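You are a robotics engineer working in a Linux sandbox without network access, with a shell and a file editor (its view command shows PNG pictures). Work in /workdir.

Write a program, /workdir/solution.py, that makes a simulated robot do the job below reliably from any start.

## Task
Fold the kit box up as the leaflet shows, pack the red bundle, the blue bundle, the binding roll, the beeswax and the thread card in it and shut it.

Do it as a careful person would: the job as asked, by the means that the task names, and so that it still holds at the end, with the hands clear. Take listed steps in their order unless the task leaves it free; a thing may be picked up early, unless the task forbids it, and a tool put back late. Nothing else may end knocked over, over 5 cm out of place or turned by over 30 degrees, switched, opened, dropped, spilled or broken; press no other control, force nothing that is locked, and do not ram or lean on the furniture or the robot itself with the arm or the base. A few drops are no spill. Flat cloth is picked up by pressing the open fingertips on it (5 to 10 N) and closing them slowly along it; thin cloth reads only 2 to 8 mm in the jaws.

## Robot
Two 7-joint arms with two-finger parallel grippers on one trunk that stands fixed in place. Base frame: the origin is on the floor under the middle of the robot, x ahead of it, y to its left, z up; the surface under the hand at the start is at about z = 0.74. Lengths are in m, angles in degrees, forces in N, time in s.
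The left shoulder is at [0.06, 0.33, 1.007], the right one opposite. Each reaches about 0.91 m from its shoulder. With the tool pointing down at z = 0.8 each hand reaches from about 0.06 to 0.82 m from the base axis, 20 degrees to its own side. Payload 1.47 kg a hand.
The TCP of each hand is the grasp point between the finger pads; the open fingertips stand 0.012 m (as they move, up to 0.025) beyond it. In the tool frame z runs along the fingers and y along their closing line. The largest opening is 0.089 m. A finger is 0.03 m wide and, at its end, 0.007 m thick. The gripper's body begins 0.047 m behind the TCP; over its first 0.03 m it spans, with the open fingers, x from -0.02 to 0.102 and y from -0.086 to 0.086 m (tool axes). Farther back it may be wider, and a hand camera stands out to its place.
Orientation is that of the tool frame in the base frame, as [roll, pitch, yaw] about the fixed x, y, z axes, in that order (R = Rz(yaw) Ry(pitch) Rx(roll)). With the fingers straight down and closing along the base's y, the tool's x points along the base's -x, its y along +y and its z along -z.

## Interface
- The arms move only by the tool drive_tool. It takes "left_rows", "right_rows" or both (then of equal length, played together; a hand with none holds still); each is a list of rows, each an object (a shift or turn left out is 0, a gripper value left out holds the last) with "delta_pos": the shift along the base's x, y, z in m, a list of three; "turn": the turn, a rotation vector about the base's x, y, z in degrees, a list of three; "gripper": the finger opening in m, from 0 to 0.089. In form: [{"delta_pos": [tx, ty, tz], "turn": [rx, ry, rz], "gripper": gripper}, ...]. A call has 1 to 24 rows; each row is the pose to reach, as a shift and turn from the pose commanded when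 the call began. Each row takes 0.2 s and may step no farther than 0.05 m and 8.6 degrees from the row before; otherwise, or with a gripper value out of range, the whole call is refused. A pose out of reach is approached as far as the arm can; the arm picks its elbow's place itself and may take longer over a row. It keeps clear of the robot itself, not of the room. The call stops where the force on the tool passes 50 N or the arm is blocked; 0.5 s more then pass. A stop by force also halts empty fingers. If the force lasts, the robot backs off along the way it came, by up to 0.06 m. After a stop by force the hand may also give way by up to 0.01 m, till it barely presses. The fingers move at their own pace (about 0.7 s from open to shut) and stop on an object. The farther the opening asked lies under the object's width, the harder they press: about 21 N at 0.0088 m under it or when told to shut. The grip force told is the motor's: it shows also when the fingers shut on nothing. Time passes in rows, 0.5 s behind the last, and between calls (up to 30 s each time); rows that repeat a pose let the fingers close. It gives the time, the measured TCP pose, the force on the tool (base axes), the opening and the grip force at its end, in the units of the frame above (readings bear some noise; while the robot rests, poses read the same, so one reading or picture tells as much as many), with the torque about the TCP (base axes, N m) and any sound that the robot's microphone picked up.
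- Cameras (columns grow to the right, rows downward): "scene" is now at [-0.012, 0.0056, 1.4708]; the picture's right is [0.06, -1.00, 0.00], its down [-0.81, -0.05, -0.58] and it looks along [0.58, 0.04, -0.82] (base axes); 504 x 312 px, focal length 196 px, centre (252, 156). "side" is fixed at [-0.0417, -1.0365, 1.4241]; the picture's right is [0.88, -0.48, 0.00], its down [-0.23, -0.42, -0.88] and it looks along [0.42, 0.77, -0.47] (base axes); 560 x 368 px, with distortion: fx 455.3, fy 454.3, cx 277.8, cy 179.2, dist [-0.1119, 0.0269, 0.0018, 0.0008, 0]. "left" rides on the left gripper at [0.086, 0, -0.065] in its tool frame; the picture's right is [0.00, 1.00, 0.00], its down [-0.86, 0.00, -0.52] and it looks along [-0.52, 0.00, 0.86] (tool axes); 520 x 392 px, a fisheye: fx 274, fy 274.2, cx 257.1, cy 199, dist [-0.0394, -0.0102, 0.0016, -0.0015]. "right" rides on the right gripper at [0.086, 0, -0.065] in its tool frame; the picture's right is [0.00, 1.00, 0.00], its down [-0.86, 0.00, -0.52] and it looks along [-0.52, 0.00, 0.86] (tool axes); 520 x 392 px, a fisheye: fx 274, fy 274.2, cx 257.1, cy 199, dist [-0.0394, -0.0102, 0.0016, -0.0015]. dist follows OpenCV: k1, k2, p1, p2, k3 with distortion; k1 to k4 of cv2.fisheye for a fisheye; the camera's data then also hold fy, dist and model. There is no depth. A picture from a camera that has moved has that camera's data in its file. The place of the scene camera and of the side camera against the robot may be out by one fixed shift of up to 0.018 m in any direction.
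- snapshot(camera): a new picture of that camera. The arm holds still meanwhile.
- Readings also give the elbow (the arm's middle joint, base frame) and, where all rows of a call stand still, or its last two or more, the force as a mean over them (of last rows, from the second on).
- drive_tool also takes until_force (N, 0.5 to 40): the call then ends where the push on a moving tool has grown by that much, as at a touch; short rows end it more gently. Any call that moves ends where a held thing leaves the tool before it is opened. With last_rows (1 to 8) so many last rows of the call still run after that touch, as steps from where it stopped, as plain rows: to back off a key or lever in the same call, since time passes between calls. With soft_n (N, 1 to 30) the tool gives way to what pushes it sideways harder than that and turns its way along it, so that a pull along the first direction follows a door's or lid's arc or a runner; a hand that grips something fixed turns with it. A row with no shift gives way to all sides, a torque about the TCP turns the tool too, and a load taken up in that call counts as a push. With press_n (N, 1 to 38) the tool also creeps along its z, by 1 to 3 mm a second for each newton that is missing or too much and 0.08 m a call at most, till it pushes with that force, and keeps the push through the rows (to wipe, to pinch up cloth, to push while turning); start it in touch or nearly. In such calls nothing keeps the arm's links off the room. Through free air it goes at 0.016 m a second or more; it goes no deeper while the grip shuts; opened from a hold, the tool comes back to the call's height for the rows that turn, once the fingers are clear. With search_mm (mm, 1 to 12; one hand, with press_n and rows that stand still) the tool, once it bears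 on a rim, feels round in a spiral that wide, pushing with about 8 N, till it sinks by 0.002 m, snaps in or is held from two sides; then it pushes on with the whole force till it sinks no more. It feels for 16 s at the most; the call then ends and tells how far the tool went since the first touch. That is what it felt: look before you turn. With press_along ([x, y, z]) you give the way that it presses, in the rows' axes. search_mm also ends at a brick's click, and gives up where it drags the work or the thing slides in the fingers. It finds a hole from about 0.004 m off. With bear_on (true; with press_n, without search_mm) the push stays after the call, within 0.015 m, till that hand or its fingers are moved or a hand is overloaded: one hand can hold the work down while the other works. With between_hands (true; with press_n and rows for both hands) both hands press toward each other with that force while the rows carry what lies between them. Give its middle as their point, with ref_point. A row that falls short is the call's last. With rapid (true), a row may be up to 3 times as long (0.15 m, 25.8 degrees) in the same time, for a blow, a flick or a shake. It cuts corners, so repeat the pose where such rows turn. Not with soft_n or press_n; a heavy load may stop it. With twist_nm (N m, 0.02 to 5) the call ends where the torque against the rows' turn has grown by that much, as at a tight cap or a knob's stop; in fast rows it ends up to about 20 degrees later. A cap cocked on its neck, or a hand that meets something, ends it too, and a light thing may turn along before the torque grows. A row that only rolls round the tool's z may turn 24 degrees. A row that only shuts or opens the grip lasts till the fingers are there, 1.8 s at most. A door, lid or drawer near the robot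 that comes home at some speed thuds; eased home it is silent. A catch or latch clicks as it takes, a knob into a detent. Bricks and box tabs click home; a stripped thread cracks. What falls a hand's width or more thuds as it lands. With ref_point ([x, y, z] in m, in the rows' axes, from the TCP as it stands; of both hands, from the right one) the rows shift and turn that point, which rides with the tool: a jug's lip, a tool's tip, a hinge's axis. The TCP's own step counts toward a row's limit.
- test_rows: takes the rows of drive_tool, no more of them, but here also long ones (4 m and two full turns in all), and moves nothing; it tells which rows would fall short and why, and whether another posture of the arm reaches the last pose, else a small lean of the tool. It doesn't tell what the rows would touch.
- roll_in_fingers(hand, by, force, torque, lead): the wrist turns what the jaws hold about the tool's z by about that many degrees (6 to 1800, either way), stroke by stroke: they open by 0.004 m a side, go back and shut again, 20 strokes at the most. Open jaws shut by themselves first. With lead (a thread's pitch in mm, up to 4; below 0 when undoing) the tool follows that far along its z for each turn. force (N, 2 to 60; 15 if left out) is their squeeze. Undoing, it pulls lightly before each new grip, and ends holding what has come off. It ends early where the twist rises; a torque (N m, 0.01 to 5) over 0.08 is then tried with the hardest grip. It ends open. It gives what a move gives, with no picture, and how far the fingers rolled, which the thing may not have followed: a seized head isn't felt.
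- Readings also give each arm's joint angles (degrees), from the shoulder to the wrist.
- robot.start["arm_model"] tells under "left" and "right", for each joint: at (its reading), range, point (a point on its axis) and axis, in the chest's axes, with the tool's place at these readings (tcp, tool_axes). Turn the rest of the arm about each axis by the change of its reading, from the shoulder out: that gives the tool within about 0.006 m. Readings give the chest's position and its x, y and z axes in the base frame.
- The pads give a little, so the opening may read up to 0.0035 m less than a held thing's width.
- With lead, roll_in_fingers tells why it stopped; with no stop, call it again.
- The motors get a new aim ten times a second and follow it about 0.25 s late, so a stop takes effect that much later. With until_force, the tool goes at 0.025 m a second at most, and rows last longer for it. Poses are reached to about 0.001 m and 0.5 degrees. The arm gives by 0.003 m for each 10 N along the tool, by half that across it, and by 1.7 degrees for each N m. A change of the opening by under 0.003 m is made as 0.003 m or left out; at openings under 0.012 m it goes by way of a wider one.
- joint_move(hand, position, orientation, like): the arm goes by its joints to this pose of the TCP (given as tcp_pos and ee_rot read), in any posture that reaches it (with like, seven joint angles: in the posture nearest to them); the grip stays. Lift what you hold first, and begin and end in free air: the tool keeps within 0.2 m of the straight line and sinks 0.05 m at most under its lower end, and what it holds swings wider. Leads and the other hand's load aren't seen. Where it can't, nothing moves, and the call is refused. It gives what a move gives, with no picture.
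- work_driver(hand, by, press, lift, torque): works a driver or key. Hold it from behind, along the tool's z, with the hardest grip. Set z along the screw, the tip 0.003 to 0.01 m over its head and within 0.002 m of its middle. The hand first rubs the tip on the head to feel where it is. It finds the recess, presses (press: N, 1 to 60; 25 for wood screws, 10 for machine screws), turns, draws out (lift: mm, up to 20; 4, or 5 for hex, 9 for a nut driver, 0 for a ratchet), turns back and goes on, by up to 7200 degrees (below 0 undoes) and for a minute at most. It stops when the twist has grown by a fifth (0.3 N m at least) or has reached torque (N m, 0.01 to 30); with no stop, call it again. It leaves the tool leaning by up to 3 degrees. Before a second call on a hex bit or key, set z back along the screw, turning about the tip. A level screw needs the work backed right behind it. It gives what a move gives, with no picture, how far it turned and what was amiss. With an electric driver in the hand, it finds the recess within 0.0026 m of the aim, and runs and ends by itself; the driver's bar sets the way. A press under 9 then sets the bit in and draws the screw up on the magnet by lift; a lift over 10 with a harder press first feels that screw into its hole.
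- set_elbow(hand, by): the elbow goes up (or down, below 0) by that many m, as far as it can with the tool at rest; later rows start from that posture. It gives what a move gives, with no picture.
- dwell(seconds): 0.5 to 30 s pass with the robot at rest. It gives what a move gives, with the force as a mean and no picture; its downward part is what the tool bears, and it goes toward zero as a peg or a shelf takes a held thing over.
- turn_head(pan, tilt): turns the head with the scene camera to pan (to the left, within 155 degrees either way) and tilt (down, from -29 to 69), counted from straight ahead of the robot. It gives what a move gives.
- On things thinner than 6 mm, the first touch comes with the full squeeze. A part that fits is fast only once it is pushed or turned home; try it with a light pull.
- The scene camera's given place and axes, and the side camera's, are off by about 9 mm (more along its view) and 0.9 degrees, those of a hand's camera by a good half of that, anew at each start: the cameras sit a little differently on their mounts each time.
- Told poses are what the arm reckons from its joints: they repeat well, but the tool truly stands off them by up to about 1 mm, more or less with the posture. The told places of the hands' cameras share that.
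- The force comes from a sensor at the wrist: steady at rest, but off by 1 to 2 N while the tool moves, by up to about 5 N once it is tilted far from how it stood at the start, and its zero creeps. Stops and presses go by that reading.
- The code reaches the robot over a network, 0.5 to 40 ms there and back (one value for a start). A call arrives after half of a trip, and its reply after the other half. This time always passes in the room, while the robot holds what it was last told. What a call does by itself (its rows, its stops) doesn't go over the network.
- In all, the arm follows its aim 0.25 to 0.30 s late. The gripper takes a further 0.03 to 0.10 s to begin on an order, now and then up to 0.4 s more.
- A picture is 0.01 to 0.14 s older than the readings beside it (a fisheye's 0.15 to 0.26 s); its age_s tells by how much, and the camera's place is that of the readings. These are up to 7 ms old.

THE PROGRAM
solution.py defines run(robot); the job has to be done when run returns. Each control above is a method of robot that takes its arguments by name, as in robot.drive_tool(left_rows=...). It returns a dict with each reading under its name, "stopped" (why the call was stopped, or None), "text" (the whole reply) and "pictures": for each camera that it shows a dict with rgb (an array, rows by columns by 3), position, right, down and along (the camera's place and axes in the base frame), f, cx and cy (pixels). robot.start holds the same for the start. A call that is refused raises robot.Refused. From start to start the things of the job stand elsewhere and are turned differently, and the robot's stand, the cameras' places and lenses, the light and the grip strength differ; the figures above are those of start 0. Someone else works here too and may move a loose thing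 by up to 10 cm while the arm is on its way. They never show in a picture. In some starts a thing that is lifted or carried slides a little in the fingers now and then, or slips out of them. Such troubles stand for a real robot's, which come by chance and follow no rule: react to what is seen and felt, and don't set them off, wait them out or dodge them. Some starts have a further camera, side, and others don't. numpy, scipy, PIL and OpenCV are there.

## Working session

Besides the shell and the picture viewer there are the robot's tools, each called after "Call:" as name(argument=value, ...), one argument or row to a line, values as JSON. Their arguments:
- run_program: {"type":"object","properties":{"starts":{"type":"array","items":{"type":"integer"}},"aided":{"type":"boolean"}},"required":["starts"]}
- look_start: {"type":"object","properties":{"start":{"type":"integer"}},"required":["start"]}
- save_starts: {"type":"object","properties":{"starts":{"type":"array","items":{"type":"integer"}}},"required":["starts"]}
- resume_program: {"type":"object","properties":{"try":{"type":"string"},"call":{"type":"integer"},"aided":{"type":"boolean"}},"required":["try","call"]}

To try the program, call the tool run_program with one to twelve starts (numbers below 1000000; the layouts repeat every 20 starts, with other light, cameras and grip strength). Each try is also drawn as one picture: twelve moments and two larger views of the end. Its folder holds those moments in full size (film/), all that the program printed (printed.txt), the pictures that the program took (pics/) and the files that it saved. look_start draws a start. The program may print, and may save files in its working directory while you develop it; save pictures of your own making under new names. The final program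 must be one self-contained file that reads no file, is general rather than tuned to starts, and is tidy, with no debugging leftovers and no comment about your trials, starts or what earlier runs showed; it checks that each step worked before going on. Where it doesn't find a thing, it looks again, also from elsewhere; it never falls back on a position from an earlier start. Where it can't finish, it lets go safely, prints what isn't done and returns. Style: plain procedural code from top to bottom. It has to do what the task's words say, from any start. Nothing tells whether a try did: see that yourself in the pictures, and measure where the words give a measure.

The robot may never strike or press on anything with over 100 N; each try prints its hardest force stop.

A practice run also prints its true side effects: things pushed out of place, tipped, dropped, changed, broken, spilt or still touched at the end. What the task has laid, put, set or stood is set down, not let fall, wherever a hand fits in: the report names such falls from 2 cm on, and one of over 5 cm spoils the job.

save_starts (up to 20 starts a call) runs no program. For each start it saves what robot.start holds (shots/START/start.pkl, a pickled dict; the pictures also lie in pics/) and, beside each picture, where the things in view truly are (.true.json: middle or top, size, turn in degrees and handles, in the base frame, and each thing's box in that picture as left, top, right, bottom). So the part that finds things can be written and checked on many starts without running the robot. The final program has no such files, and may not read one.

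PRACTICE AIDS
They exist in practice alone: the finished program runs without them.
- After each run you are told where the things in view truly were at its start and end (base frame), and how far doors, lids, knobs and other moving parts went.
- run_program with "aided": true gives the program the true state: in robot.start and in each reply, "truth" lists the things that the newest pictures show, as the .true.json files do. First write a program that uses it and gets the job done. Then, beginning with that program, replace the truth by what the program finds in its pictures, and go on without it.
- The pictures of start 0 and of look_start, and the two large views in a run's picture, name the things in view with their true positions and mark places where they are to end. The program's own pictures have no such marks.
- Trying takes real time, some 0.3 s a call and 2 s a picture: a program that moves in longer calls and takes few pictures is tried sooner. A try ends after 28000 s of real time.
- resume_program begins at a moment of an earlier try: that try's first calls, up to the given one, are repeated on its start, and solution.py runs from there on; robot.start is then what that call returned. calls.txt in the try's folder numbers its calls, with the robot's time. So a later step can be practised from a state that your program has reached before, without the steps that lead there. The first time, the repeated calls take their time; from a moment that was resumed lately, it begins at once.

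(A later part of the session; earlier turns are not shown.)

Call:
run_program(
  starts=[2017,3029,3059,3031,3066,3061,3007,212],
)

```text
start 2017: the program ran to its end; ended at 1101 s after 692 calls; force stops 0; side effects: none; picture: runs/083_start2017/film.png
truly, at the start (base frame, m): kit box middle [0.556, 0.305, 0.741], turned -176.0 degrees; red bundle middle [0.417, 0.625, 0.749], turned -149.0 degrees; kit box inside top [0.556, 0.303, 0.743], turned -176.0 degrees; blue bundle middle [0.737, 0.597, 0.749], turned -148.0 degrees; binding roll middle [0.575, -0.175, 0.75], turned 109.0 degrees; beeswax middle [0.479, -0.193, 0.749], turned 122.0 degrees; thread card middle [0.404, -0.067, 0.748], turned 36.0 degrees; kit box right front ear middle [0.432, 0.419, 0.741], turned to -0.0 degrees (shut 90.0, open 0.0); kit box inner wall middle [0.544, 0.48, 0.741], turned to 0.0 degrees (shut 90.0, open 0.0); kit box wall top middle [0.546, 0.453, 0.741], turned to -0.0 degrees (shut 90.0, open 0.0); kit box front wall middle [0.547, 0.425, 0.741], turned to -0.0 degrees (shut 90.0, open 0.0); kit box right lid wing middle [0.467, 0.059, 0.741], turned to 0.0 degrees (shut 90.0, open 0.0); kit box right side middle [0.44, 0.297, 0.741], turned to 0.0 degrees (shut 90.0, open 0.0); kit box left front ear middle [0.663, 0.435, 0.741], turned to -0.0 degrees (shut 90.0, open 0.0); kit box lid flap middle [0.58, -0.042, 0.741], turned to 0.0 degrees (shut 90.0, open 0.0); kit box lid middle [0.572, 0.069, 0.741], turned to 0.0 degrees (shut 90.0, open 0.0)
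truly, at the end (base frame, m): kit box middle [0.496, 0.086, 0.741], turned -177.0 degrees; red bundle middle [0.542, 0.048, 0.752], turned 93.0 degrees; kit box inside top [0.496, 0.084, 0.743], turned -177.0 degrees; blue bundle middle [0.465, 0.078, 0.752], turned -177.0 degrees; binding roll middle [0.458, 0.02, 0.753], turned -163.0 degrees; beeswax middle [0.452, 0.134, 0.752], turned -148.0 degrees; thread card middle [0.535, 0.131, 0.751], turned -177.0 degrees; kit box lid middle [0.497, 0.079, 0.789], turned to 92.9 degrees (shut 90.0, open 0.0); kit box wall top middle [0.491, 0.179, 0.79], turned to 86.6 degrees (shut 90.0, open 0.0); kit box left lid wing middle [0.584, 0.087, 0.77], turned to 87.8 degrees (shut 90.0, open 0.0); kit box left side middle [0.588, 0.091, 0.766], turned to 89.3 degrees (shut 90.0, open 0.0); kit box left back ear middle [0.566, -0.004, 0.766], turned to 89.7 degrees (shut 90.0, open 0.0); kit box lid flap middle [0.492, 0.171, 0.768], turned to 86.8 degrees (shut 90.0, open 0.0); kit box left front ear middle [0.554, 0.182, 0.766], turned to 89.6 degrees (shut 90.0, open 0.0); kit box inner wall middle [0.491, 0.175, 0.766], turned to 92.5 degrees (shut 90.0, open 0.0); kit box back wall middle [0.501, -0.012, 0.766], turned to 87.6 degrees (shut 90.0, open 0.0)
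truly, parts that move: kit box right front ear turns from 90 (shut) to 0 (open) degrees: -0 at the start, -13.7 to 155.6 on the way, 89.6 at the end; kit box inner wall turns from 90 (shut) to 0 (open) degrees: 0 at the start, 0 to 124.9 on the way, 92.5 at the end; kit box wall top turns from 90 (shut) to 0 (open) degrees: -0 at the start, -0.1 to 88.1 on the way, 86.6 at the end; kit box front wall turns from 90 (shut) to 0 (open) degrees: -0 at the start, -0 to 90.6 on the way, 89.4 at the end; kit box right lid wing turns from 90 (shut) to 0 (open) degrees: 0 at the start, 0 to 148.1 on the way, 87.7 at the end; kit box right side turns from 90 (shut) to 0 (open) degrees: 0 at the start, 0 to 141.1 on the way, 89.3 at the end; kit box left front ear turns from 90 (shut) to 0 (open) degrees: -0 at the start, -12 to 152.3 on the way, 89.6 at the end; kit box lid flap turns from 90 (shut) to 0 (open) degrees: 0 at the start, 0 to 124.7 on the way, 86.8 at the end
packing the binding roll: the fingers did not get hold of the binding roll
The box is folded, packed and shut.

start 3029: the program ran to its end; ended at 993 s after 628 calls; force stops 0; side effects: none; picture: runs/083_start3029/film.png
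truly, at the start (base frame, m): kit box middle [0.427, 0.108, 0.741], turned -178.0 degrees; red bundle middle [0.385, 0.39, 0.749], turned 114.0 degrees; kit box inside top [0.428, 0.107, 0.743], turned -178.0 degrees; blue bundle middle [0.536, 0.391, 0.749], turned -58.0 degrees; binding roll middle [0.49, -0.332, 0.75], turned 164.0 degrees; beeswax middle [0.638, -0.173, 0.749], turned -67.0 degrees; thread card middle [0.71, -0.169, 0.748], turned -169.0 degrees; kit box front wall middle [0.423, 0.229, 0.741], turned to -0.0 degrees (shut 90.0, open 0.0); kit box wall top middle [0.422, 0.257, 0.741], turned to -0.0 degrees (shut 90.0, open 0.0); kit box inner wall middle [0.422, 0.283, 0.741], turned to 0.0 degrees (shut 90.0, open 0.0); kit box lid middle [0.436, -0.128, 0.741], turned to 0.0 degrees (shut 90.0, open 0.0); kit box right front ear middle [0.308, 0.227, 0.741], turned to -0.0 degrees (shut 90.0, open 0.0); kit box left front ear middle [0.539, 0.235, 0.741], turned to -0.0 degrees (shut 90.0, open 0.0); kit box right side middle [0.312, 0.105, 0.741], turned to 0.0 degrees (shut 90.0, open 0.0); kit box left side middle [0.543, 0.112, 0.741], turned to 0.0 degrees (shut 90.0, open 0.0); kit box left lid wing middle [0.541, -0.127, 0.741], turned to 0.0 degrees (shut 90.0, open 0.0)
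truly, at the end (base frame, m): kit box middle [0.477, 0.072, 0.741], turned -177.0 degrees; red bundle middle [0.522, 0.032, 0.752], turned 92.0 degrees; kit box inside top [0.477, 0.07, 0.743], turned -177.0 degrees; blue bundle middle [0.444, 0.063, 0.752], turned 3.0 degrees; binding roll middle [0.439, 0.007, 0.753], turned -109.0 degrees; beeswax middle [0.433, 0.119, 0.752], turned 32.0 degrees; thread card middle [0.518, 0.117, 0.751], turned -177.0 degrees; kit box lid middle [0.477, 0.065, 0.79], turned to 92.1 degrees (shut 90.0, open 0.0); kit box left lid wing middle [0.565, 0.072, 0.772], turned to 87.6 degrees (shut 90.0, open 0.0); kit box wall top middle [0.473, 0.165, 0.79], turned to 87.0 degrees (shut 90.0, open 0.0); kit box left side middle [0.569, 0.076, 0.766], turned to 89.1 degrees (shut 90.0, open 0.0); kit box lid flap middle [0.473, 0.157, 0.772], turned to 87.4 degrees (shut 90.0, open 0.0); kit box left back ear middle [0.546, -0.019, 0.766], turned to 89.4 degrees (shut 90.0, open 0.0); kit box left front ear middle [0.536, 0.168, 0.766], turned to 89.6 degrees (shut 90.0, open 0.0); kit box inner wall middle [0.473, 0.161, 0.766], turned to 92.2 degrees (shut 90.0, open 0.0); kit box back wall middle [0.481, -0.026, 0.766], turned to 87.3 degrees (shut 90.0, open 0.0)
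truly, parts that move: kit box front wall turns from 90 (shut) to 0 (open) degrees: -0 at the start, -0 to 91.3 on the way, 89.4 at the end; kit box wall top turns from 90 (shut) to 0 (open) degrees: -0 at the start, -0.1 to 88.4 on the way, 87 at the end; kit box inner wall turns from 90 (shut) to 0 (open) degrees: 0 at the start, 0 to 124.6 on the way, 92.2 at the end; kit box lid turns from 90 (shut) to 0 (open) degrees: 0 at the start, -2.8 to 92.1 on the way, 92.1 at the end; kit box right front ear turns from 90 (shut) to 0 (open) degrees: -0 at the start, -19.9 to 154.7 on the way, 89.6 at the end; kit box left front ear turns from 90 (shut) to 0 (open) degrees: -0 at the start, -10.2 to 153.9 on the way, 89.6 at the end; kit box right side turns from 90 (shut) to 0 (open) degrees: 0 at the start, 0 to 143.2 on the way, 89.1 at the end; kit box left side turns from 90 (shut) to 0 (open) degrees: 0 at the start, 0 to 139.4 on the way, 89.1 at the end
The box is folded, packed and shut.

start 3059: the program ran to its end; ended at 1159 s after 728 calls; force stops 0; side effects: none; picture: runs/083_start3059/film.png
truly, at the start (base frame, m): kit box middle [0.585, 0.078, 0.741], turned 170.0 degrees; red bundle middle [0.511, 0.478, 0.749], turned -170.0 degrees; kit box inside top [0.584, 0.076, 0.743], turned 170.0 degrees; blue bundle middle [0.49, 0.378, 0.749], turned -106.0 degrees; binding roll middle [0.438, -0.379, 0.75], turned 27.0 degrees; beeswax middle [0.752, -0.296, 0.749], turned 17.0 degrees; thread card middle [0.741, -0.16, 0.748], turned -177.0 degrees; kit box right front ear middle [0.492, 0.218, 0.741], turned to -0.0 degrees (shut 90.0, open 0.0); kit box right side middle [0.471, 0.098, 0.741], turned to 0.0 degrees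 (shut 90.0, open 0.0); kit box front wall middle [0.605, 0.197, 0.741], turned to -0.0 degrees (shut 90.0, open 0.0); kit box wall top middle [0.61, 0.224, 0.741], turned to -0.0 degrees (shut 90.0, open 0.0); kit box inner wall middle [0.615, 0.25, 0.741], turned to 0.0 degrees (shut 90.0, open 0.0); kit box right back ear middle [0.45, -0.021, 0.741], turned to 0.0 degrees (shut 90.0, open 0.0); kit box back wall middle [0.564, -0.041, 0.741], turned to -0.0 degrees (shut 90.0, open 0.0); upper swift foot middle [0.558, -0.932, 0.75], turned -87.0 degrees; kit box left front ear middle [0.72, 0.179, 0.741], turned to -0.0 degrees (shut 90.0, open 0.0)
truly, at the end (base frame, m): kit box middle [0.554, 0.086, 0.741], turned -179.0 degrees; red bundle middle [0.598, 0.043, 0.752], turned 91.0 degrees; kit box inside top [0.554, 0.084, 0.743], turned -179.0 degrees; blue bundle middle [0.522, 0.079, 0.752], turned 0.0 degrees; binding roll middle [0.514, 0.022, 0.753], turned 117.0 degrees; beeswax middle [0.512, 0.136, 0.752], turned 91.0 degrees; thread card middle [0.595, 0.13, 0.751], turned -179.0 degrees; kit box lid middle [0.554, 0.079, 0.79], turned to 92.3 degrees (shut 90.0, open 0.0); kit box left lid wing middle [0.642, 0.083, 0.771], turned to 87.6 degrees (shut 90.0, open 0.0); kit box wall top middle [0.553, 0.18, 0.79], turned to 87.5 degrees (shut 90.0, open 0.0); kit box left side middle [0.646, 0.087, 0.766], turned to 89.2 degrees (shut 90.0, open 0.0); kit box lid flap middle [0.553, 0.171, 0.771], turned to 87.2 degrees (shut 90.0, open 0.0); kit box left back ear middle [0.62, -0.007, 0.766], turned to 89.4 degrees (shut 90.0, open 0.0); kit box left front ear middle [0.616, 0.18, 0.766], turned to 89.6 degrees (shut 90.0, open 0.0); kit box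 inner wall middle [0.553, 0.176, 0.766], turned to 91.7 degrees (shut 90.0, open 0.0); kit box back wall middle [0.555, -0.012, 0.766], turned to 87.3 degrees (shut 90.0, open 0.0)
truly, parts that move: kit box right front ear turns from 90 (shut) to 0 (open) degrees: -0 at the start, -18.2 to 154 on the way, 89.6 at the end; kit box right side turns from 90 (shut) to 0 (open) degrees: 0 at the start, 0 to 142.6 on the way, 89.2 at the end; kit box front wall turns from 90 (shut) to 0 (open) degrees: -0 at the start, -0 to 90.6 on the way, 89.4 at the end; kit box wall top turns from 90 (shut) to 0 (open) degrees: -0 at the start, -0.1 to 88.7 on the way, 87.5 at the end; kit box inner wall turns from 90 (shut) to 0 (open) degrees: 0 at the start, 0 to 124.7 on the way, 91.7 at the end; kit box right back ear turns from 90 (shut) to 0 (open) degrees: 0 at the start, -18.2 to 153.8 on the way, 89.4 at the end; kit box back wall turns from 90 (shut) to 0 (open) degrees: -0 at the start, -0.7 to 90.5 on the way, 87.3 at the end; kit box left front ear turns from 90 (shut) to 0 (open) degrees: -0 at the start, -10 to 151.7 on the way, 89.6 at the end
the near side: the finger slipped off the near side
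the front wall: the fingers did not get hold of the beeswax
The box is folded, packed and shut.

start 3031: the program ran to its end; ended at 1033 s after 657 calls; force stops 0; side effects: none; picture: runs/083_start3031/film.png
truly, at the start (base frame, m): kit box middle [0.431, 0.145, 0.741], turned -169.0 degrees; red bundle middle [0.456, 0.516, 0.749], turned 104.0 degrees; kit box inside top [0.431, 0.144, 0.743], turned -169.0 degrees; blue bundle middle [0.575, 0.35, 0.749], turned -24.0 degrees; binding roll middle [0.317, -0.363, 0.75], turned -162.0 degrees; beeswax middle [0.518, -0.34, 0.749], turned -38.0 degrees; thread card middle [0.301, -0.201, 0.748], turned -11.0 degrees; kit box lid middle [0.474, -0.087, 0.741], turned to 0.0 degrees (shut 90.0, open 0.0); kit box right lid wing middle [0.371, -0.109, 0.741], turned to 0.0 degrees (shut 90.0, open 0.0); kit box lid flap middle [0.495, -0.196, 0.741], turned to 0.0 degrees (shut 90.0, open 0.0); kit box front wall middle [0.408, 0.264, 0.741], turned to -0.0 degrees (shut 90.0, open 0.0); kit box wall top middle [0.403, 0.291, 0.741], turned to -0.0 degrees (shut 90.0, open 0.0); kit box left side middle [0.544, 0.167, 0.741], turned to 0.0 degrees (shut 90.0, open 0.0); kit box right side middle [0.317, 0.124, 0.741], turned to 0.0 degrees (shut 90.0, open 0.0); kit box inner wall middle [0.398, 0.318, 0.741], turned to 0.0 degrees (shut 90.0, open 0.0); kit box left lid wing middle [0.579, -0.07, 0.741], turned to 0.0 degrees (shut 90.0, open 0.0)
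truly, at the end (base frame, m): kit box middle [0.476, 0.075, 0.741], turned -177.0 degrees; red bundle middle [0.523, 0.035, 0.752], turned 93.0 degrees; kit box inside top [0.476, 0.073, 0.743], turned -177.0 degrees; blue bundle middle [0.445, 0.067, 0.752], turned 3.0 degrees; binding roll middle [0.438, 0.012, 0.753], turned -70.0 degrees; beeswax middle [0.433, 0.124, 0.752], turned 33.0 degrees; thread card middle [0.517, 0.12, 0.751], turned 3.0 degrees; kit box lid middle [0.476, 0.068, 0.79], turned to 92.1 degrees (shut 90.0, open 0.0); kit box wall top middle [0.472, 0.169, 0.79], turned to 87.2 degrees (shut 90.0, open 0.0); kit box left lid wing middle [0.564, 0.076, 0.772], turned to 87.6 degrees (shut 90.0, open 0.0); kit box left side middle [0.568, 0.08, 0.766], turned to 89.1 degrees (shut 90.0, open 0.0); kit box lid flap middle [0.472, 0.16, 0.772], turned to 87.4 degrees (shut 90.0, open 0.0); kit box left back ear middle [0.545, -0.015, 0.766], turned to 89.4 degrees (shut 90.0, open 0.0); kit box left front ear middle [0.534, 0.172, 0.766], turned to 89.6 degrees (shut 90.0, open 0.0); kit box inner wall middle [0.472, 0.165, 0.766], turned to 91.9 degrees (shut 90.0, open 0.0); kit box front wall middle [0.471, 0.172, 0.766], turned to 89.4 degrees (shut 90.0, open 0.0)
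truly, parts that move: kit box lid turns from 90 (shut) to 0 (open) degrees: 0 at the start, -2.9 to 92.1 on the way, 92.1 at the end; kit box right lid wing turns from 90 (shut) to 0 (open) degrees: 0 at the start, 0 to 149.9 on the way, 88.6 at the end; kit box lid flap turns from 90 (shut) to 0 (open) degrees: 0 at the start, 0 to 123.2 on the way, 87.4 at the end; kit box front wall turns from 90 (shut) to 0 (open) degrees: -0 at the start, -0 to 91.1 on the way, 89.4 at the end; kit box wall top turns from 90 (shut) to 0 (open) degrees: -0 at the start, -0.1 to 88.4 on the way, 87.2 at the end; kit box left side turns from 90 (shut) to 0 (open) degrees: 0 at the start, 0 to 139.5 on the way, 89.1 at the end; kit box right side turns from 90 (shut) to 0 (open) degrees: 0 at the start, 0 to 141.6 on the way, 89.1 at the end; kit box inner wall turns from 90 (shut) to 0 (open) degrees: 0 at the start, 0 to 124 on the way, 91.9 at the end
The box is folded, packed and shut.

start 3066: the program ran to its end; ended at 1091 s after 689 calls; force stops 0; side effects: none; picture: runs/083_start3066/film.png
truly, at the start (base frame, m): kit box middle [0.466, 0.225, 0.741], turned -152.0 degrees; red bundle middle [0.392, 0.666, 0.749], turned -61.0 degrees; kit box inside top [0.467, 0.224, 0.743], turned -152.0 degrees; blue bundle middle [0.599, 0.601, 0.749], turned 127.0 degrees; binding roll middle [0.33, -0.188, 0.75], turned -45.0 degrees; beeswax middle [0.514, -0.267, 0.749], turned 108.0 degrees; thread card middle [0.434, -0.164, 0.748], turned 135.0 degrees; kit box right lid wing middle [0.485, -0.036, 0.741], turned to 0.0 degrees (shut 90.0, open 0.0); kit box right back ear middle [0.421, 0.065, 0.741], turned to 0.0 degrees (shut 90.0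, open 0.0); kit box lid middle [0.577, 0.017, 0.741], turned to 0.0 degrees (shut 90.0, open 0.0); kit box left front ear middle [0.511, 0.388, 0.741], turned to -0.0 degrees (shut 90.0, open 0.0); kit box inner wall middle [0.384, 0.38, 0.741], turned to 0.0 degrees (shut 90.0, open 0.0); kit box wall top middle [0.397, 0.356, 0.741], turned to -0.0 degrees (shut 90.0, open 0.0); kit box lid flap middle [0.629, -0.081, 0.741], turned to 0.0 degrees (shut 90.0, open 0.0); kit box front wall middle [0.41, 0.332, 0.741], turned to -0.0 degrees (shut 90.0, open 0.0); kit box back wall middle [0.523, 0.119, 0.741], turned to -0.0 degrees (shut 90.0, open 0.0)
truly, at the end (base frame, m): kit box middle [0.473, 0.08, 0.741], turned -176.0 degrees; red bundle middle [0.522, 0.042, 0.752], turned -86.0 degrees; kit box inside top [0.473, 0.078, 0.743], turned -176.0 degrees; blue bundle middle [0.442, 0.071, 0.752], turned -176.0 degrees; binding roll middle [0.438, 0.016, 0.753], turned 12.0 degrees; beeswax middle [0.431, 0.128, 0.752], turned 154.0 degrees; thread card middle [0.514, 0.126, 0.751], turned -176.0 degrees; kit box lid middle [0.474, 0.073, 0.79], turned to 92.1 degrees (shut 90.0, open 0.0); kit box left lid wing middle [0.561, 0.082, 0.771], turned to 87.6 degrees (shut 90.0, open 0.0); kit box wall top middle [0.467, 0.173, 0.79], turned to 86.4 degrees (shut 90.0, open 0.0); kit box left side middle [0.565, 0.086, 0.766], turned to 89.1 degrees (shut 90.0, open 0.0); kit box lid flap middle [0.467, 0.165, 0.771], turned to 87.4 degrees (shut 90.0, open 0.0); kit box left front ear middle [0.529, 0.178, 0.766], turned to 89.6 degrees (shut 90.0, open 0.0); kit box left back ear middle [0.545, -0.009, 0.766], turned to 89.5 degrees (shut 90.0, open 0.0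); kit box inner wall middle [0.467, 0.169, 0.766], turned to 92.7 degrees (shut 90.0, open 0.0); kit box front wall middle [0.466, 0.176, 0.766], turned to 89.4 degrees (shut 90.0, open 0.0)
truly, parts that move: kit box right lid wing turns from 90 (shut) to 0 (open) degrees: 0 at the start, 0 to 150.2 on the way, 88.6 at the end; kit box right back ear turns from 90 (shut) to 0 (open) degrees: 0 at the start, -20.4 to 154.2 on the way, 89.4 at the end; kit box lid turns from 90 (shut) to 0 (open) degrees: 0 at the start, -3 to 92.1 on the way, 92.1 at the end; kit box left front ear turns from 90 (shut) to 0 (open) degrees: -0 at the start, -10.9 to 153.5 on the way, 89.6 at the end; kit box inner wall turns from 90 (shut) to 0 (open) degrees: 0 at the start, 0 to 123.7 on the way, 92.7 at the end; kit box wall top turns from 90 (shut) to 0 (open) degrees: -0 at the start, -0.1 to 87.9 on the way, 86.4 at the end; kit box lid flap turns from 90 (shut) to 0 (open) degrees: 0 at the start, 0 to 119.4 on the way, 87.4 at the end; kit box front wall turns from 90 (shut) to 0 (open) degrees: -0 at the start, -0 to 90.9 on the way, 89.4 at the end
the far side: the fingers did not get hold of the beeswax
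The box is folded, packed and shut.

start 3061: the program ran to its end; ended at 1117 s after 686 calls; force stops 0; side effects: none; picture: runs/083_start3061/film.png
truly, at the start (base frame, m): kit box middle [0.568, -0.009, 0.741], turned 38.0 degrees; red bundle middle [0.636, 0.43, 0.749], turned -144.0 degrees; kit box inside top [0.567, -0.007, 0.743], turned 38.0 degrees; blue bundle middle [0.444, 0.388, 0.749], turned -17.0 degrees; binding roll middle [0.603, -0.293, 0.75], turned 92.0 degrees; beeswax middle [0.696, -0.241, 0.749], turned 93.0 degrees; thread card middle [0.553, -0.428, 0.748], turned -101.0 degrees; kit box lid middle [0.422, 0.177, 0.741], turned to 0.0 degrees (shut 90.0, open 0.0); kit box back wall middle [0.494, 0.086, 0.741], turned to -0.0 degrees (shut 90.0, open 0.0); kit box left lid wing middle [0.337, 0.115, 0.741], turned to 0.0 degrees (shut 90.0, open 0.0); kit box right lid wing middle [0.503, 0.245, 0.741], turned to 0.0 degrees (shut 90.0, open 0.0); kit box lid flap middle [0.354, 0.265, 0.741], turned to 0.0 degrees (shut 90.0, open 0.0); kit box left back ear middle [0.403, 0.015, 0.741], turned to 0.0 degrees (shut 90.0, open 0.0); kit box right back ear middle [0.585, 0.157, 0.741], turned to 0.0 degrees (shut 90.0, open 0.0); kit box left side middle [0.477, -0.08, 0.741], turned to 0.0 degrees (shut 90.0, open 0.0); kit box right side middle [0.659, 0.063, 0.741], turned to 0.0 degrees (shut 90.0, open 0.0)
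truly, at the end (base frame, m): kit box middle [0.492, -0.081, 0.741], turned -3.0 degrees; red bundle middle [0.539, -0.04, 0.752], turned 87.0 degrees; kit box inside top [0.492, -0.079, 0.743], turned -3.0 degrees; blue bundle middle [0.46, -0.072, 0.752], turned -4.0 degrees; binding roll middle [0.455, -0.015, 0.753], turned 174.0 degrees; beeswax middle [0.448, -0.126, 0.752], turned -154.0 degrees; thread card middle [0.531, -0.13, 0.751], turned -4.0 degrees; kit box lid middle [0.492, -0.074, 0.79], turned to 92.2 degrees (shut 90.0, open 0.0); kit box wall top middle [0.487, -0.174, 0.79], turned to 86.6 degrees (shut 90.0, open 0.0); kit box right lid wing middle [0.58, -0.082, 0.771], turned to 87.6 degrees (shut 90.0, open 0.0); kit box right side middle [0.584, -0.086, 0.766], turned to 89.1 degrees (shut 90.0, open 0.0); kit box lid flap middle [0.487, -0.166, 0.771], turned to 87.4 degrees (shut 90.0, open 0.0); kit box right front ear middle [0.549, -0.178, 0.766], turned to 89.6 degrees (shut 90.0, open 0.0); kit box right back ear middle [0.562, 0.009, 0.766], turned to 89.4 degrees (shut 90.0, open 0.0); kit box inner wall middle [0.487, -0.171, 0.766], turned to 92.5 degrees (shut 90.0, open 0.0); kit box front wall middle [0.486, -0.178, 0.766], turned to 89.4 degrees (shut 90.0, open 0.0)
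truly, parts that move: kit box lid turns from 90 (shut) to 0 (open) degrees: 0 at the start, -1 to 92.2 on the way, 92.2 at the end; kit box back wall turns from 90 (shut) to 0 (open) degrees: -0 at the start, -0.1 to 90.5 on the way, 87.3 at the end; kit box left lid wing turns from 90 (shut) to 0 (open) degrees: 0 at the start, 0 to 149.7 on the way, 88.5 at the end; kit box right lid wing turns from 90 (shut) to 0 (open) degrees: 0 at the start, 0 to 148.3 on the way, 87.6 at the end; kit box lid flap turns from 90 (shut) to 0 (open) degrees: 0 at the start, 0 to 124.9 on the way, 87.4 at the end; kit box left back ear turns from 90 (shut) to 0 (open) degrees: 0 at the start, -13.1 to 151.2 on the way, 89.4 at the end; kit box right back ear turns from 90 (shut) to 0 (open) degrees: 0 at the start, -14.7 to 152.9 on the way, 89.4 at the end; kit box left side turns from 90 (shut) to 0 (open) degrees: 0 at the start, 0 to 140.8 on the way, 89.1 at the end
The box is folded, packed and shut.

start 3007: the program ran to its end; ended at 1272 s after 831 calls; force stops 2, the hardest at 50 N; side effects: none; picture: runs/083_start3007/film.png
truly, at the start (base frame, m): kit box middle [0.529, 0.083, 0.741], turned 175.0 degrees; red bundle middle [0.501, 0.399, 0.749], turned -146.0 degrees; kit box inside top [0.529, 0.082, 0.743], turned 175.0 degrees; blue bundle middle [0.635, 0.437, 0.749], turned 118.0 degrees; binding roll middle [0.395, -0.362, 0.75], turned 82.0 degrees; beeswax middle [0.474, -0.441, 0.749], turned 81.0 degrees; thread card middle [0.532, -0.327, 0.748], turned 94.0 degrees; kit box right front ear middle [0.425, 0.215, 0.741], turned to -0.0 degrees (shut 90.0, open 0.0); kit box right side middle [0.414, 0.093, 0.741],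 turned to 0.0 degrees (shut 90.0, open 0.0); kit box front wall middle [0.54, 0.204, 0.741], turned to -0.0 degrees (shut 90.0, open 0.0); kit box wall top middle [0.542, 0.231, 0.741], turned to -0.0 degrees (shut 90.0, open 0.0); kit box right lid wing middle [0.403, -0.146, 0.741], turned to 0.0 degrees (shut 90.0, open 0.0); kit box inner wall middle [0.545, 0.258, 0.741], turned to 0.0 degrees (shut 90.0, open 0.0); kit box lid flap middle [0.499, -0.263, 0.741], turned to 0.0 degrees (shut 90.0, open 0.0); kit box lid middle [0.509, -0.152, 0.741], turned to 0.0 degrees (shut 90.0, open 0.0); kit box right back ear middle [0.404, -0.026, 0.741], turned to 0.0 degrees (shut 90.0, open 0.0)
truly, at the end (base frame, m): kit box middle [0.502, 0.091, 0.741], turned 180.0 degrees; red bundle middle [0.545, 0.048, 0.752], turned 90.0 degrees; kit box inside top [0.502, 0.09, 0.743], turned 180.0 degrees; blue bundle middle [0.469, 0.084, 0.752], turned -179.0 degrees; binding roll middle [0.46, 0.028, 0.753], turned 172.0 degrees; beeswax middle [0.46, 0.142, 0.752], turned 150.0 degrees; thread card middle [0.543, 0.133, 0.751], turned -180.0 degrees; kit box lid middle [0.502, 0.084, 0.79], turned to 92.3 degrees (shut 90.0, open 0.0); kit box left lid wing middle [0.589, 0.087, 0.771], turned to 89.9 degrees (shut 90.0, open 0.0); kit box wall top middle [0.502, 0.185, 0.79], turned to 86.5 degrees (shut 90.0, open 0.0); kit box left side middle [0.593, 0.091, 0.766], turned to 89.2 degrees (shut 90.0, open 0.0); kit box lid flap middle [0.502, 0.176, 0.771], turned to 87.2 degrees (shut 90.0, open 0.0); kit box left back ear middle [0.566, -0.002, 0.766], turned to 89.4 degrees (shut 90.0, open 0.0); kit box left front ear middle [0.564, 0.185, 0.766], turned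 to 89.6 degrees (shut 90.0, open 0.0); kit box inner wall middle [0.502, 0.181, 0.766], turned to 92.6 degrees (shut 90.0, open 0.0); kit box back wall middle [0.501, -0.007, 0.766], turned to 87.3 degrees (shut 90.0, open 0.0)
truly, parts that move: kit box right front ear turns from 90 (shut) to 0 (open) degrees: -0 at the start, -18.2 to 153.9 on the way, 89.6 at the end; kit box right side turns from 90 (shut) to 0 (open) degrees: 0 at the start, 0 to 142.6 on the way, 89.2 at the end; kit box front wall turns from 90 (shut) to 0 (open) degrees: -0 at the start, -0 to 91.5 on the way, 89.4 at the end; kit box wall top turns from 90 (shut) to 0 (open) degrees: -0 at the start, -0.1 to 87.8 on the way, 86.5 at the end; kit box right lid wing turns from 90 (shut) to 0 (open) degrees: 0 at the start, 0 to 150.7 on the way, 88.8 at the end; kit box inner wall turns from 90 (shut) to 0 (open) degrees: 0 at the start, 0 to 123.2 on the way, 92.6 at the end; kit box lid flap turns from 90 (shut) to 0 (open) degrees: 0 at the start, 0 to 117.5 on the way, 87.2 at the end; kit box lid turns from 90 (shut) to 0 (open) degrees: 0 at the start, -3.2 to 92.3 on the way, 92.3 at the end
the near side: the finger slipped off the near side
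the near side: the finger slipped off the near side
the far wing: the right hand stopped short (stopped in row 2 (right hand): the force on the tool passed its limit at 50 N (the readings are from after the stop))
The box is folded, packed and shut.

start 212: the program ran to its end; ended at 1095 s after 689 calls; force stops 0; side effects: none; picture: runs/083_start212/film.png
truly, at the start (base frame, m): kit box middle [0.525, 0.019, 0.741], turned 20.0 degrees; red bundle middle [0.428, 0.453, 0.749], turned -141.0 degrees; kit box inside top [0.524, 0.02, 0.743], turned 20.0 degrees; blue bundle middle [0.678, 0.504, 0.749], turned -109.0 degrees; binding roll middle [0.712, -0.183, 0.75], turned 115.0 degrees; beeswax middle [0.573, -0.255, 0.749], turned 169.0 degrees; thread card middle [0.37, -0.237, 0.748], turned 124.0 degrees; kit box left front ear middle [0.458, -0.136, 0.741], turned to -0.0 degrees (shut 90.0, open 0.0); kit box inner wall middle [0.584, -0.146, 0.741], turned to 0.0 degrees (shut 90.0, open 0.0); kit box wall top middle [0.575, -0.121, 0.741], turned to -0.0 degrees (shut 90.0, open 0.0); kit box front wall middle [0.566, -0.095, 0.741], turned to -0.0 degrees (shut 90.0, open 0.0); kit box right lid wing middle [0.543, 0.28, 0.741], turned to 0.0 degrees (shut 90.0, open 0.0); kit box left side middle [0.416, -0.021, 0.741], turned to 0.0 degrees (shut 90.0, open 0.0); kit box lid flap middle [0.407, 0.345, 0.741], turned to 0.0 degrees (shut 90.0, open 0.0); kit box lid middle [0.444, 0.241, 0.741], turned to 0.0 degrees (shut 90.0, open 0.0); kit box right front ear middle [0.675, -0.057, 0.741], turned to -0.0 degrees (shut 90.0, open 0.0)
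truly, at the end (base frame, m): kit box middle [0.493, -0.089, 0.741], turned -3.0 degrees; red bundle middle [0.541, -0.048, 0.752], turned 87.0 degrees; kit box inside top [0.493, -0.087, 0.743], turned -3.0 degrees; blue bundle middle [0.458, -0.079, 0.752], turned 177.0 degrees; binding roll middle [0.457, -0.023, 0.753], turned -175.0 degrees; beeswax middle [0.452, -0.134, 0.752], turned -153.0 degrees; thread card middle [0.535, -0.136, 0.751], turned 177.0 degrees; kit box lid middle [0.494, -0.082, 0.788], turned to 93.5 degrees (shut 90.0, open 0.0); kit box wall top middle [0.488, -0.182, 0.79], turned to 86.5 degrees (shut 90.0, open 0.0); kit box right lid wing middle [0.581, -0.089, 0.769], turned to 88.1 degrees (shut 90.0, open 0.0); kit box right side middle [0.585, -0.094, 0.766], turned to 89.4 degrees (shut 90.0, open 0.0); kit box right back ear middle [0.563, 0.001, 0.766], turned to 89.4 degrees (shut 90.0, open 0.0); kit box right front ear middle [0.551, -0.185, 0.766], turned to 89.6 degrees (shut 90.0, open 0.0); kit box lid flap middle [0.489, -0.174, 0.767], turned to 86.2 degrees (shut 90.0, open 0.0); kit box inner wall middle [0.489, -0.178, 0.766], turned to 92.7 degrees (shut 90.0, open 0.0); kit box back wall middle [0.499, 0.009, 0.766], turned to 87.4 degrees (shut 90.0, open 0.0)
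truly, parts that move: kit box left front ear turns from 90 (shut) to 0 (open) degrees: -0 at the start, -21.1 to 153.5 on the way, 89.6 at the end; kit box inner wall turns from 90 (shut) to 0 (open) degrees: 0 at the start, 0 to 124.8 on the way, 92.7 at the end; kit box wall top turns from 90 (shut) to 0 (open) degrees: -0 at the start, -0.1 to 88 on the way, 86.5 at the end; kit box front wall turns from 90 (shut) to 0 (open) degrees: -0 at the start, -0 to 90.6 on the way, 89.4 at the end; kit box right lid wing turns from 90 (shut) to 0 (open) degrees: 0 at the start, 0 to 149 on the way, 88.1 at the end; kit box left side turns from 90 (shut) to 0 (open) degrees: 0 at the start, 0 to 143.7 on the way, 89.4 at the end; kit box lid flap turns from 90 (shut) to 0 (open) degrees: 0 at the start, 0 to 120.1 on the way, 86.2 at the end; kit box lid turns from 90 (shut) to 0 (open) degrees: 0 at the start, -3.3 to 93.5 on the way, 93.5 at the end
the far side: the fingers did not get hold of the beeswax
The box is folded, packed and shut.
```

```bash
cd /workdir; ls runs/083_start3007; grep -n -i "stop" runs/083_start3007/calls.txt | grep -v until | head -40; cat dev/sheet.py
```

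```text
calls.txt
film
film.png
pics
printed.txt
solution.py
# sheet.py RUN t0 t1 [cols scale]: the program's pictures between two times -> pics/v.png
import sys, glob, cv2, numpy as np
run, t0, t1 = sys.argv[1], float(sys.argv[2]), float(sys.argv[3]); c = int(sys.argv[4]) if len(sys.argv) > 4 else 4; s = float(sys.argv[5]) if len(sys.argv) > 5 else 0.75
snaps = [l.split() for l in open(f'/workdir/runs/{run}/calls.txt') if 'snapshot' in l]
pics = sorted((p for p in glob.glob(f'/workdir/runs/{run}/pics/*.png') if not p.split('/')[-1].startswith('000')), key=lambda p: int(p.split('/')[-1].split('_')[0]))[-len(snaps):]
ims = []
for sn, p in zip(snaps[-len(pics):], pics):
    if t0 <= float(sn[1]) <= t1:
        im = cv2.resize(cv2.imread(p), (520, 392)); cv2.putText(im, f"{sn[1]} {p.split('/')[-1]}", (5, 385), 0, 0.7, (0, 255, 255), 2); ims.append(im)
while len(ims) % c: ims.append(ims[0] * 0)
cv2.imwrite('/workdir/pics/v.png', cv2.resize(np.vstack([np.hstack(ims[i:i + c]) for i in range(0, len(ims), c)]), None, fx=s, fy=s, interpolation=cv2.INTER_AREA)); print(len(snaps), len(pics), len(ims))
```

```bash
cd /workdir && sed -n 1,3p runs/083_start3007/calls.txt; awk '$2>520 && $2<800' runs/083_start3007/calls.txt | cut -c1-150 | head -170
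```

```text
1 3.1 s drive_tool
2 4.2 s dwell
3 4.3 s snapshot
365 522.2 s drive_tool
366 524.0 s drive_tool
367 525.0 s dwell
368 529.5 s drive_tool
369 535.0 s dwell
370 536.4 s drive_tool
371 538.1 s drive_tool
372 539.0 s drive_tool
373 540.0 s dwell
374 544.6 s drive_tool
375 550.1 s dwell
376 551.5 s drive_tool
377 552.6 s drive_tool
378 554.0 s drive_tool
379 554.9 s drive_tool
380 558.8 s drive_tool
381 560.3 s drive_tool
382 561.5 s dwell
383 561.5 s snapshot
384 561.5 s snapshot
385 563.2 s drive_tool
386 564.3 s dwell
387 564.3 s snapshot
388 564.4 s snapshot
389 569.4 s drive_tool
390 570.6 s joint_move
391 572.3 s drive_tool
392 573.4 s dwell
393 573.4 s snapshot
394 573.5 s snapshot
395 575.6 s drive_tool
396 576.6 s dwell
397 578.1 s drive_tool
398 579.7 s drive_tool
399 581.2 s drive_tool
400 582.6 s drive_tool
401 583.6 s dwell
402 585.4 s drive_tool
403 586.4 s drive_tool
404 587.1 s drive_tool
405 588.3 s drive_tool
406 589.4 s drive_tool
407 590.5 s drive_tool
408 592.7 s drive_tool
409 595.0 s drive_tool
410 596.4 s drive_tool
411 597.7 s drive_tool
412 598.9 s dwell
413 598.9 s snapshot
414 600.9 s drive_tool
415 602.0 s dwell
416 606.6 s drive_tool
417 608.2 s drive_tool
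418 614.0 s drive_tool
419 616.7 s drive_tool
420 617.8 s drive_tool
421 618.8 s drive_tool
422 621.1 s drive_tool
423 622.6 s drive_tool
424 623.6 s dwell
425 625.8 s drive_tool
426 627.9 s drive_tool
427 630.0 s drive_tool
428 631.2 s drive_tool
429 632.3 s drive_tool
430 633.5 s drive_tool
431 634.6 s drive_tool
432 636.0 s drive_tool
433 638.8 s drive_tool
434 640.3 s drive_tool
435 641.9 s drive_tool
436 643.4 s drive_tool
437 644.6 s drive_tool
438 645.7 s drive_tool
439 647.2 s drive_tool
440 648.3 s drive_tool
441 652.5 s drive_tool
442 654.2 s joint_move
443 655.8 s drive_tool
444 656.9 s dwell
445 656.9 s snapshot
446 657.0 s snapshot
447 659.0 s drive_tool
448 660.1 s dwell
449 660.1 s snapshot
450 660.1 s snapshot
451 665.5 s drive_tool
452 667.7 s drive_tool
453 668.8 s joint_move
454 669.9 s dwell
455 670.0 s snapshot
456 670.0 s snapshot
457 672.1 s drive_tool
458 673.1 s dwell
459 674.7 s drive_tool
460 676.2 s drive_tool
461 677.8 s drive_tool
462 679.1 s drive_tool
463 680.1 s dwell
464 681.9 s drive_tool
465 683.0 s drive_tool
466 683.7 s drive_tool
467 684.9 s drive_tool
468 686.0 s drive_tool
469 688.1 s drive_tool
470 690.5 s drive_tool
471 691.8 s drive_tool
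472 693.0 s drive_tool
473 695.0 s drive_tool
474 696.3 s drive_tool
475 697.9 s drive_tool
476 699.2 s drive_tool
477 700.1 s drive_tool
478 703.9 s drive_tool
479 704.6 s drive_tool
480 705.6 s drive_tool
481 708.3 s drive_tool
482 709.0 s drive_tool
483 709.8 s drive_tool
484 710.9 s dwell
485 710.9 s snapshot
486 711.0 s snapshot
487 712.9 s drive_tool
488 714.0 s dwell
489 714.0 s snapshot
490 714.1 s snapshot
491 720.5 s drive_tool
492 721.9 s drive_tool
493 723.0 s dwell
494 723.0 s snapshot
495 723.1 s snapshot
496 725.0 s drive_tool
497 726.1 s dwell
498 726.1 s snapshot
499 726.2 s snapshot
500 732.0 s drive_tool
501 733.4 s drive_tool
502 734.5 s dwell
503 734.5 s snapshot
504 734.5 s snapshot
505 735.9 s drive_tool
506 736.9 s dwell
507 737.9 s dwell
508 740.1 s drive_tool
509 741.9 s drive_tool
510 742.7 s drive_tool
511 743.5 s drive_tool
512 745.1 s drive_tool
513 746.3 s dwell
514 746.3 s snapshot
515 746.3 s snapshot
516 749.2 s drive_tool
517 750.8 s drive_tool
518 751.9 s dwell
519 751.9 s snapshot
520 752.0 s snapshot
521 754.1 s drive_tool
522 755.1 s dwell
523 756.6 s drive_tool
524 758.2 s drive_tool
525 759.7 s drive_tool
526 761.2 s drive_tool
527 762.2 s dwell
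528 767.4 s drive_tool
529 775.9 s dwell
530 778.4 s drive_tool
531 779.8 s drive_tool
532 780.7 s drive_tool
533 781.8 s drive_tool
534 787.0 s drive_tool
```

View /workdir/runs/083_start3007/film.png

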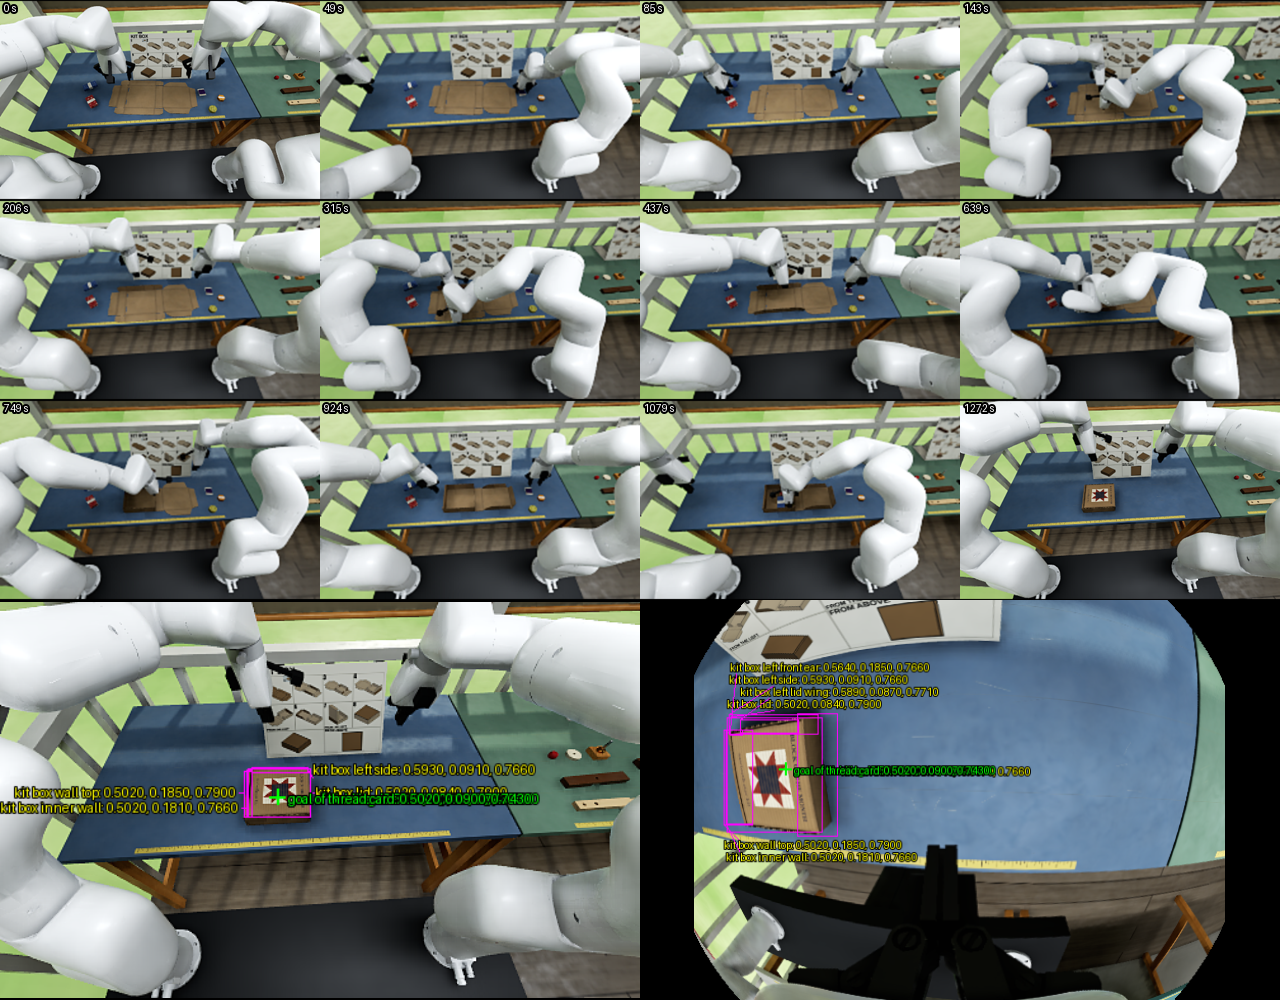

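```bash
cd /workdir && cat > solution.py <<'EOF'
def run(robot):
    print(robot.start["text"][:1500])
    for c in ("right", "left", "scene"):
        r = robot.snapshot(camera=c)
        for t in r.get("truth") or []:
            if "wing" in t["name"] or t["name"] in ("kit box", "kit box lid", "kit box leaflet"):
                print(c, {k: t[k] for k in t if k in ("name", "centre", "now", "turn", "yaw")})
EOF
```

```text
(no output)
```

Call:
resume_program(
  try="083_start3007",
  call=471,
  aided=true,
)

```text
start 3007: the program ran to its end; ended at 692 s after 3 calls; force stops 1, the hardest at 50 N; side effects: kit box lid is still touched; picture: runs/084_start3007/film.png
truly, at the start (base frame, m): kit box middle [0.529, 0.083, 0.741], turned 175.0 degrees; red bundle middle [0.501, 0.399, 0.749], turned -146.0 degrees; kit box inside top [0.529, 0.082, 0.743], turned 175.0 degrees; blue bundle middle [0.635, 0.437, 0.749], turned 118.0 degrees; binding roll middle [0.395, -0.362, 0.75], turned 82.0 degrees; beeswax middle [0.474, -0.441, 0.749], turned 81.0 degrees; thread card middle [0.532, -0.327, 0.748], turned 94.0 degrees; kit box right front ear middle [0.425, 0.215, 0.741], turned to -0.0 degrees (shut 90.0, open 0.0); kit box right side middle [0.414, 0.093, 0.741], turned to 0.0 degrees (shut 90.0, open 0.0); kit box front wall middle [0.54, 0.204, 0.741], turned to -0.0 degrees (shut 90.0, open 0.0); kit box wall top middle [0.542, 0.231, 0.741], turned to -0.0 degrees (shut 90.0, open 0.0); kit box right lid wing middle [0.403, -0.146, 0.741], turned to 0.0 degrees (shut 90.0, open 0.0); kit box inner wall middle [0.545, 0.258, 0.741], turned to 0.0 degrees (shut 90.0, open 0.0); kit box lid flap middle [0.499, -0.263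, 0.741], turned to 0.0 degrees (shut 90.0, open 0.0); kit box lid middle [0.509, -0.152, 0.741], turned to 0.0 degrees (shut 90.0, open 0.0); kit box right back ear middle [0.404, -0.026, 0.741], turned to 0.0 degrees (shut 90.0, open 0.0)
truly, at the end (base frame, m): kit box middle [0.506, 0.084, 0.742], turned -178.0 degrees; red bundle middle [0.501, 0.399, 0.749], turned -146.0 degrees; kit box inside top [0.506, 0.082, 0.743], turned -178.0 degrees; blue bundle middle [0.635, 0.437, 0.749], turned 118.0 degrees; binding roll middle [0.395, -0.362, 0.75], turned 82.0 degrees; beeswax middle [0.474, -0.441, 0.749], turned 81.0 degrees; thread card middle [0.538, -0.377, 0.748], turned 84.0 degrees; kit box left lid wing middle [0.619, -0.152, 0.749], turned to 23.6 degrees (shut 90.0, open 0.0); kit box lid middle [0.515, -0.152, 0.741], turned to 0.0 degrees (shut 90.0, open 0.0); kit box right lid wing middle [0.409, -0.159, 0.742], turned to 0.1 degrees (shut 90.0, open 0.0); kit box back wall middle [0.511, -0.037, 0.741], turned to -0.0 degrees (shut 90.0, open 0.0); kit box right back ear middle [0.445, -0.012, 0.766], turned to 89.0 degrees (shut 90.0, open 0.0); kit box lid flap middle [0.519, -0.263, 0.741], turned to 0.0 degrees (shut 90.0, open 0.0); kit box leaflet middle [0.769, -0.073, 0.873], turned -91.0 degrees; kit box left back ear middle [0.575, -0.007, 0.766], turned to 88.8 degrees (shut 90.0, open 0.0); kit box right side middle [0.414, 0.081, 0.766], turned to 89.1 degrees (shut 90.0, open 0.0)
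truly, parts that move: kit box right front ear turns from 90 (shut) to 0 (open) degrees: -0 at the start, -18.2 to 153.9 on the way, 89.6 at the end; kit box right side turns from 90 (shut) to 0 (open) degrees: 0 at the start, 0 to 142.6 on the way, 89.1 at the end; kit box front wall turns from 90 (shut) to 0 (open) degrees: -0 at the start, -0 to 91.5 on the way, 89.4 at the end; kit box wall top turns from 90 (shut) to 0 (open) degrees: -0 at the start, -0.1 to 87.8 on the way, 86.6 at the end; kit box right lid wing turns from 90 (shut) to 0 (open) degrees: 0 at the start, 0 to 0.1 on the way, 0.1 at the end; kit box inner wall turns from 90 (shut) to 0 (open) degrees: 0 at the start, 0 to 123.2 on the way, 92.5 at the end; kit box lid flap turns from 90 (shut) to 0 (open) degrees: 0 at the start, 0 to 0 on the way, 0 at the end; kit box lid turns from 90 (shut) to 0 (open) degrees: 0 at the start, 0 to 0 on the way, 0 at the end
time: 691.8
left_tcp_pos: [0.4799, -0.1391, 0.769]
left_ee_rot: [-164.4, -16.6, -89.2]
left_force: [-5.1, 5.0, 33.3]
left_still pressing with: 32
left_torque: [0.35, 0.04, 0.01]
left_gripper_width: 0.0
left_grip_force: 22.4
left_joint angles: [45.7, 36.0, 1.9, 111.1, -10.6, 10.5, -29.8]
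left_elbow: [0.2089, 0.175, 1.213]
right_tcp_pos: [0.6504, -0.1458, 0.7836]
right_ee_rot: [179.2, -0.3, 92.9]
right_force: [0.7, 0.4, 0.0]
right_torque: [-0.07, 0.11, -0.01]
right_gripper_width: 0.0
right_grip_force: 23.1
right_joint angles: [15.5, 40.5, 2.2, 90.6, -1.8, 48.1, -74.6]
right_elbow: [0.2811, -0.2671, 1.196]
right joints allow a turn about the tool's z of: [280.0, -130.0]
chest position: [-0.0006, 0.0002, 1.0071]
chest axes: [[1.0, 0.0, 0.0007], [0.0, 1.0, -0.0002], [-0.0007, 0.0002, 1.0]]
head pan, tilt: [-4.4, 55.9]
stops so far: 1, the hardest at 50 N
right {'name': 'kit box', 'centre': [0.506, 0.084, 0.742], 'yaw': -178.0}
right {'name': 'kit box lid', 'centre': [0.515, -0.152, 0.741], 'now': 0.0}
right {'name': 'kit box left lid wing', 'centre': [0.619, -0.152, 0.749], 'now': 23.6}
right {'name': 'kit box right lid wing', 'centre': [0.409, -0.159, 0.742], 'now': 0.1}
right {'name': 'kit box leaflet', 'centre': [0.769, -0.073, 0.873], 'yaw': -91.0}
left {'name': 'kit box', 'centre': [0.506, 0.084, 0.742], 'yaw': -178.0}
left {'name': 'kit box left lid wing', 'centre': [0.619, -0.152, 0.749], 'now': 23.6}
left {'name': 'kit box lid', 'centre': [0.515, -0.152, 0.741], 'now': 0.0}
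left {'name': 'kit box right lid wing', 'centre': [0.409, -0.159, 0.742], 'now': 0.1}
left {'name': 'kit box leaflet', 'centre': [0.769, -0.073, 0.873], 'yaw': -91.0}
scene {'name': 'kit box', 'centre': [0.506, 0.084, 0.742], 'yaw': -178.0}
scene {'name': 'kit box left lid wing', 'centre': [0.619, -0.152, 0.749], 'now': 23.6}
scene {'name': 'kit box lid', 'centre': [0.515, -0.152, 0.741], 'now': 0.0}
scene {'name': 'kit box right lid wing', 'centre': [0.409, -0.159, 0.742], 'now': 0.1}
scene {'name': 'kit box leaflet', 'centre': [0.769, -0.073, 0.873], 'yaw': -91.0}
```

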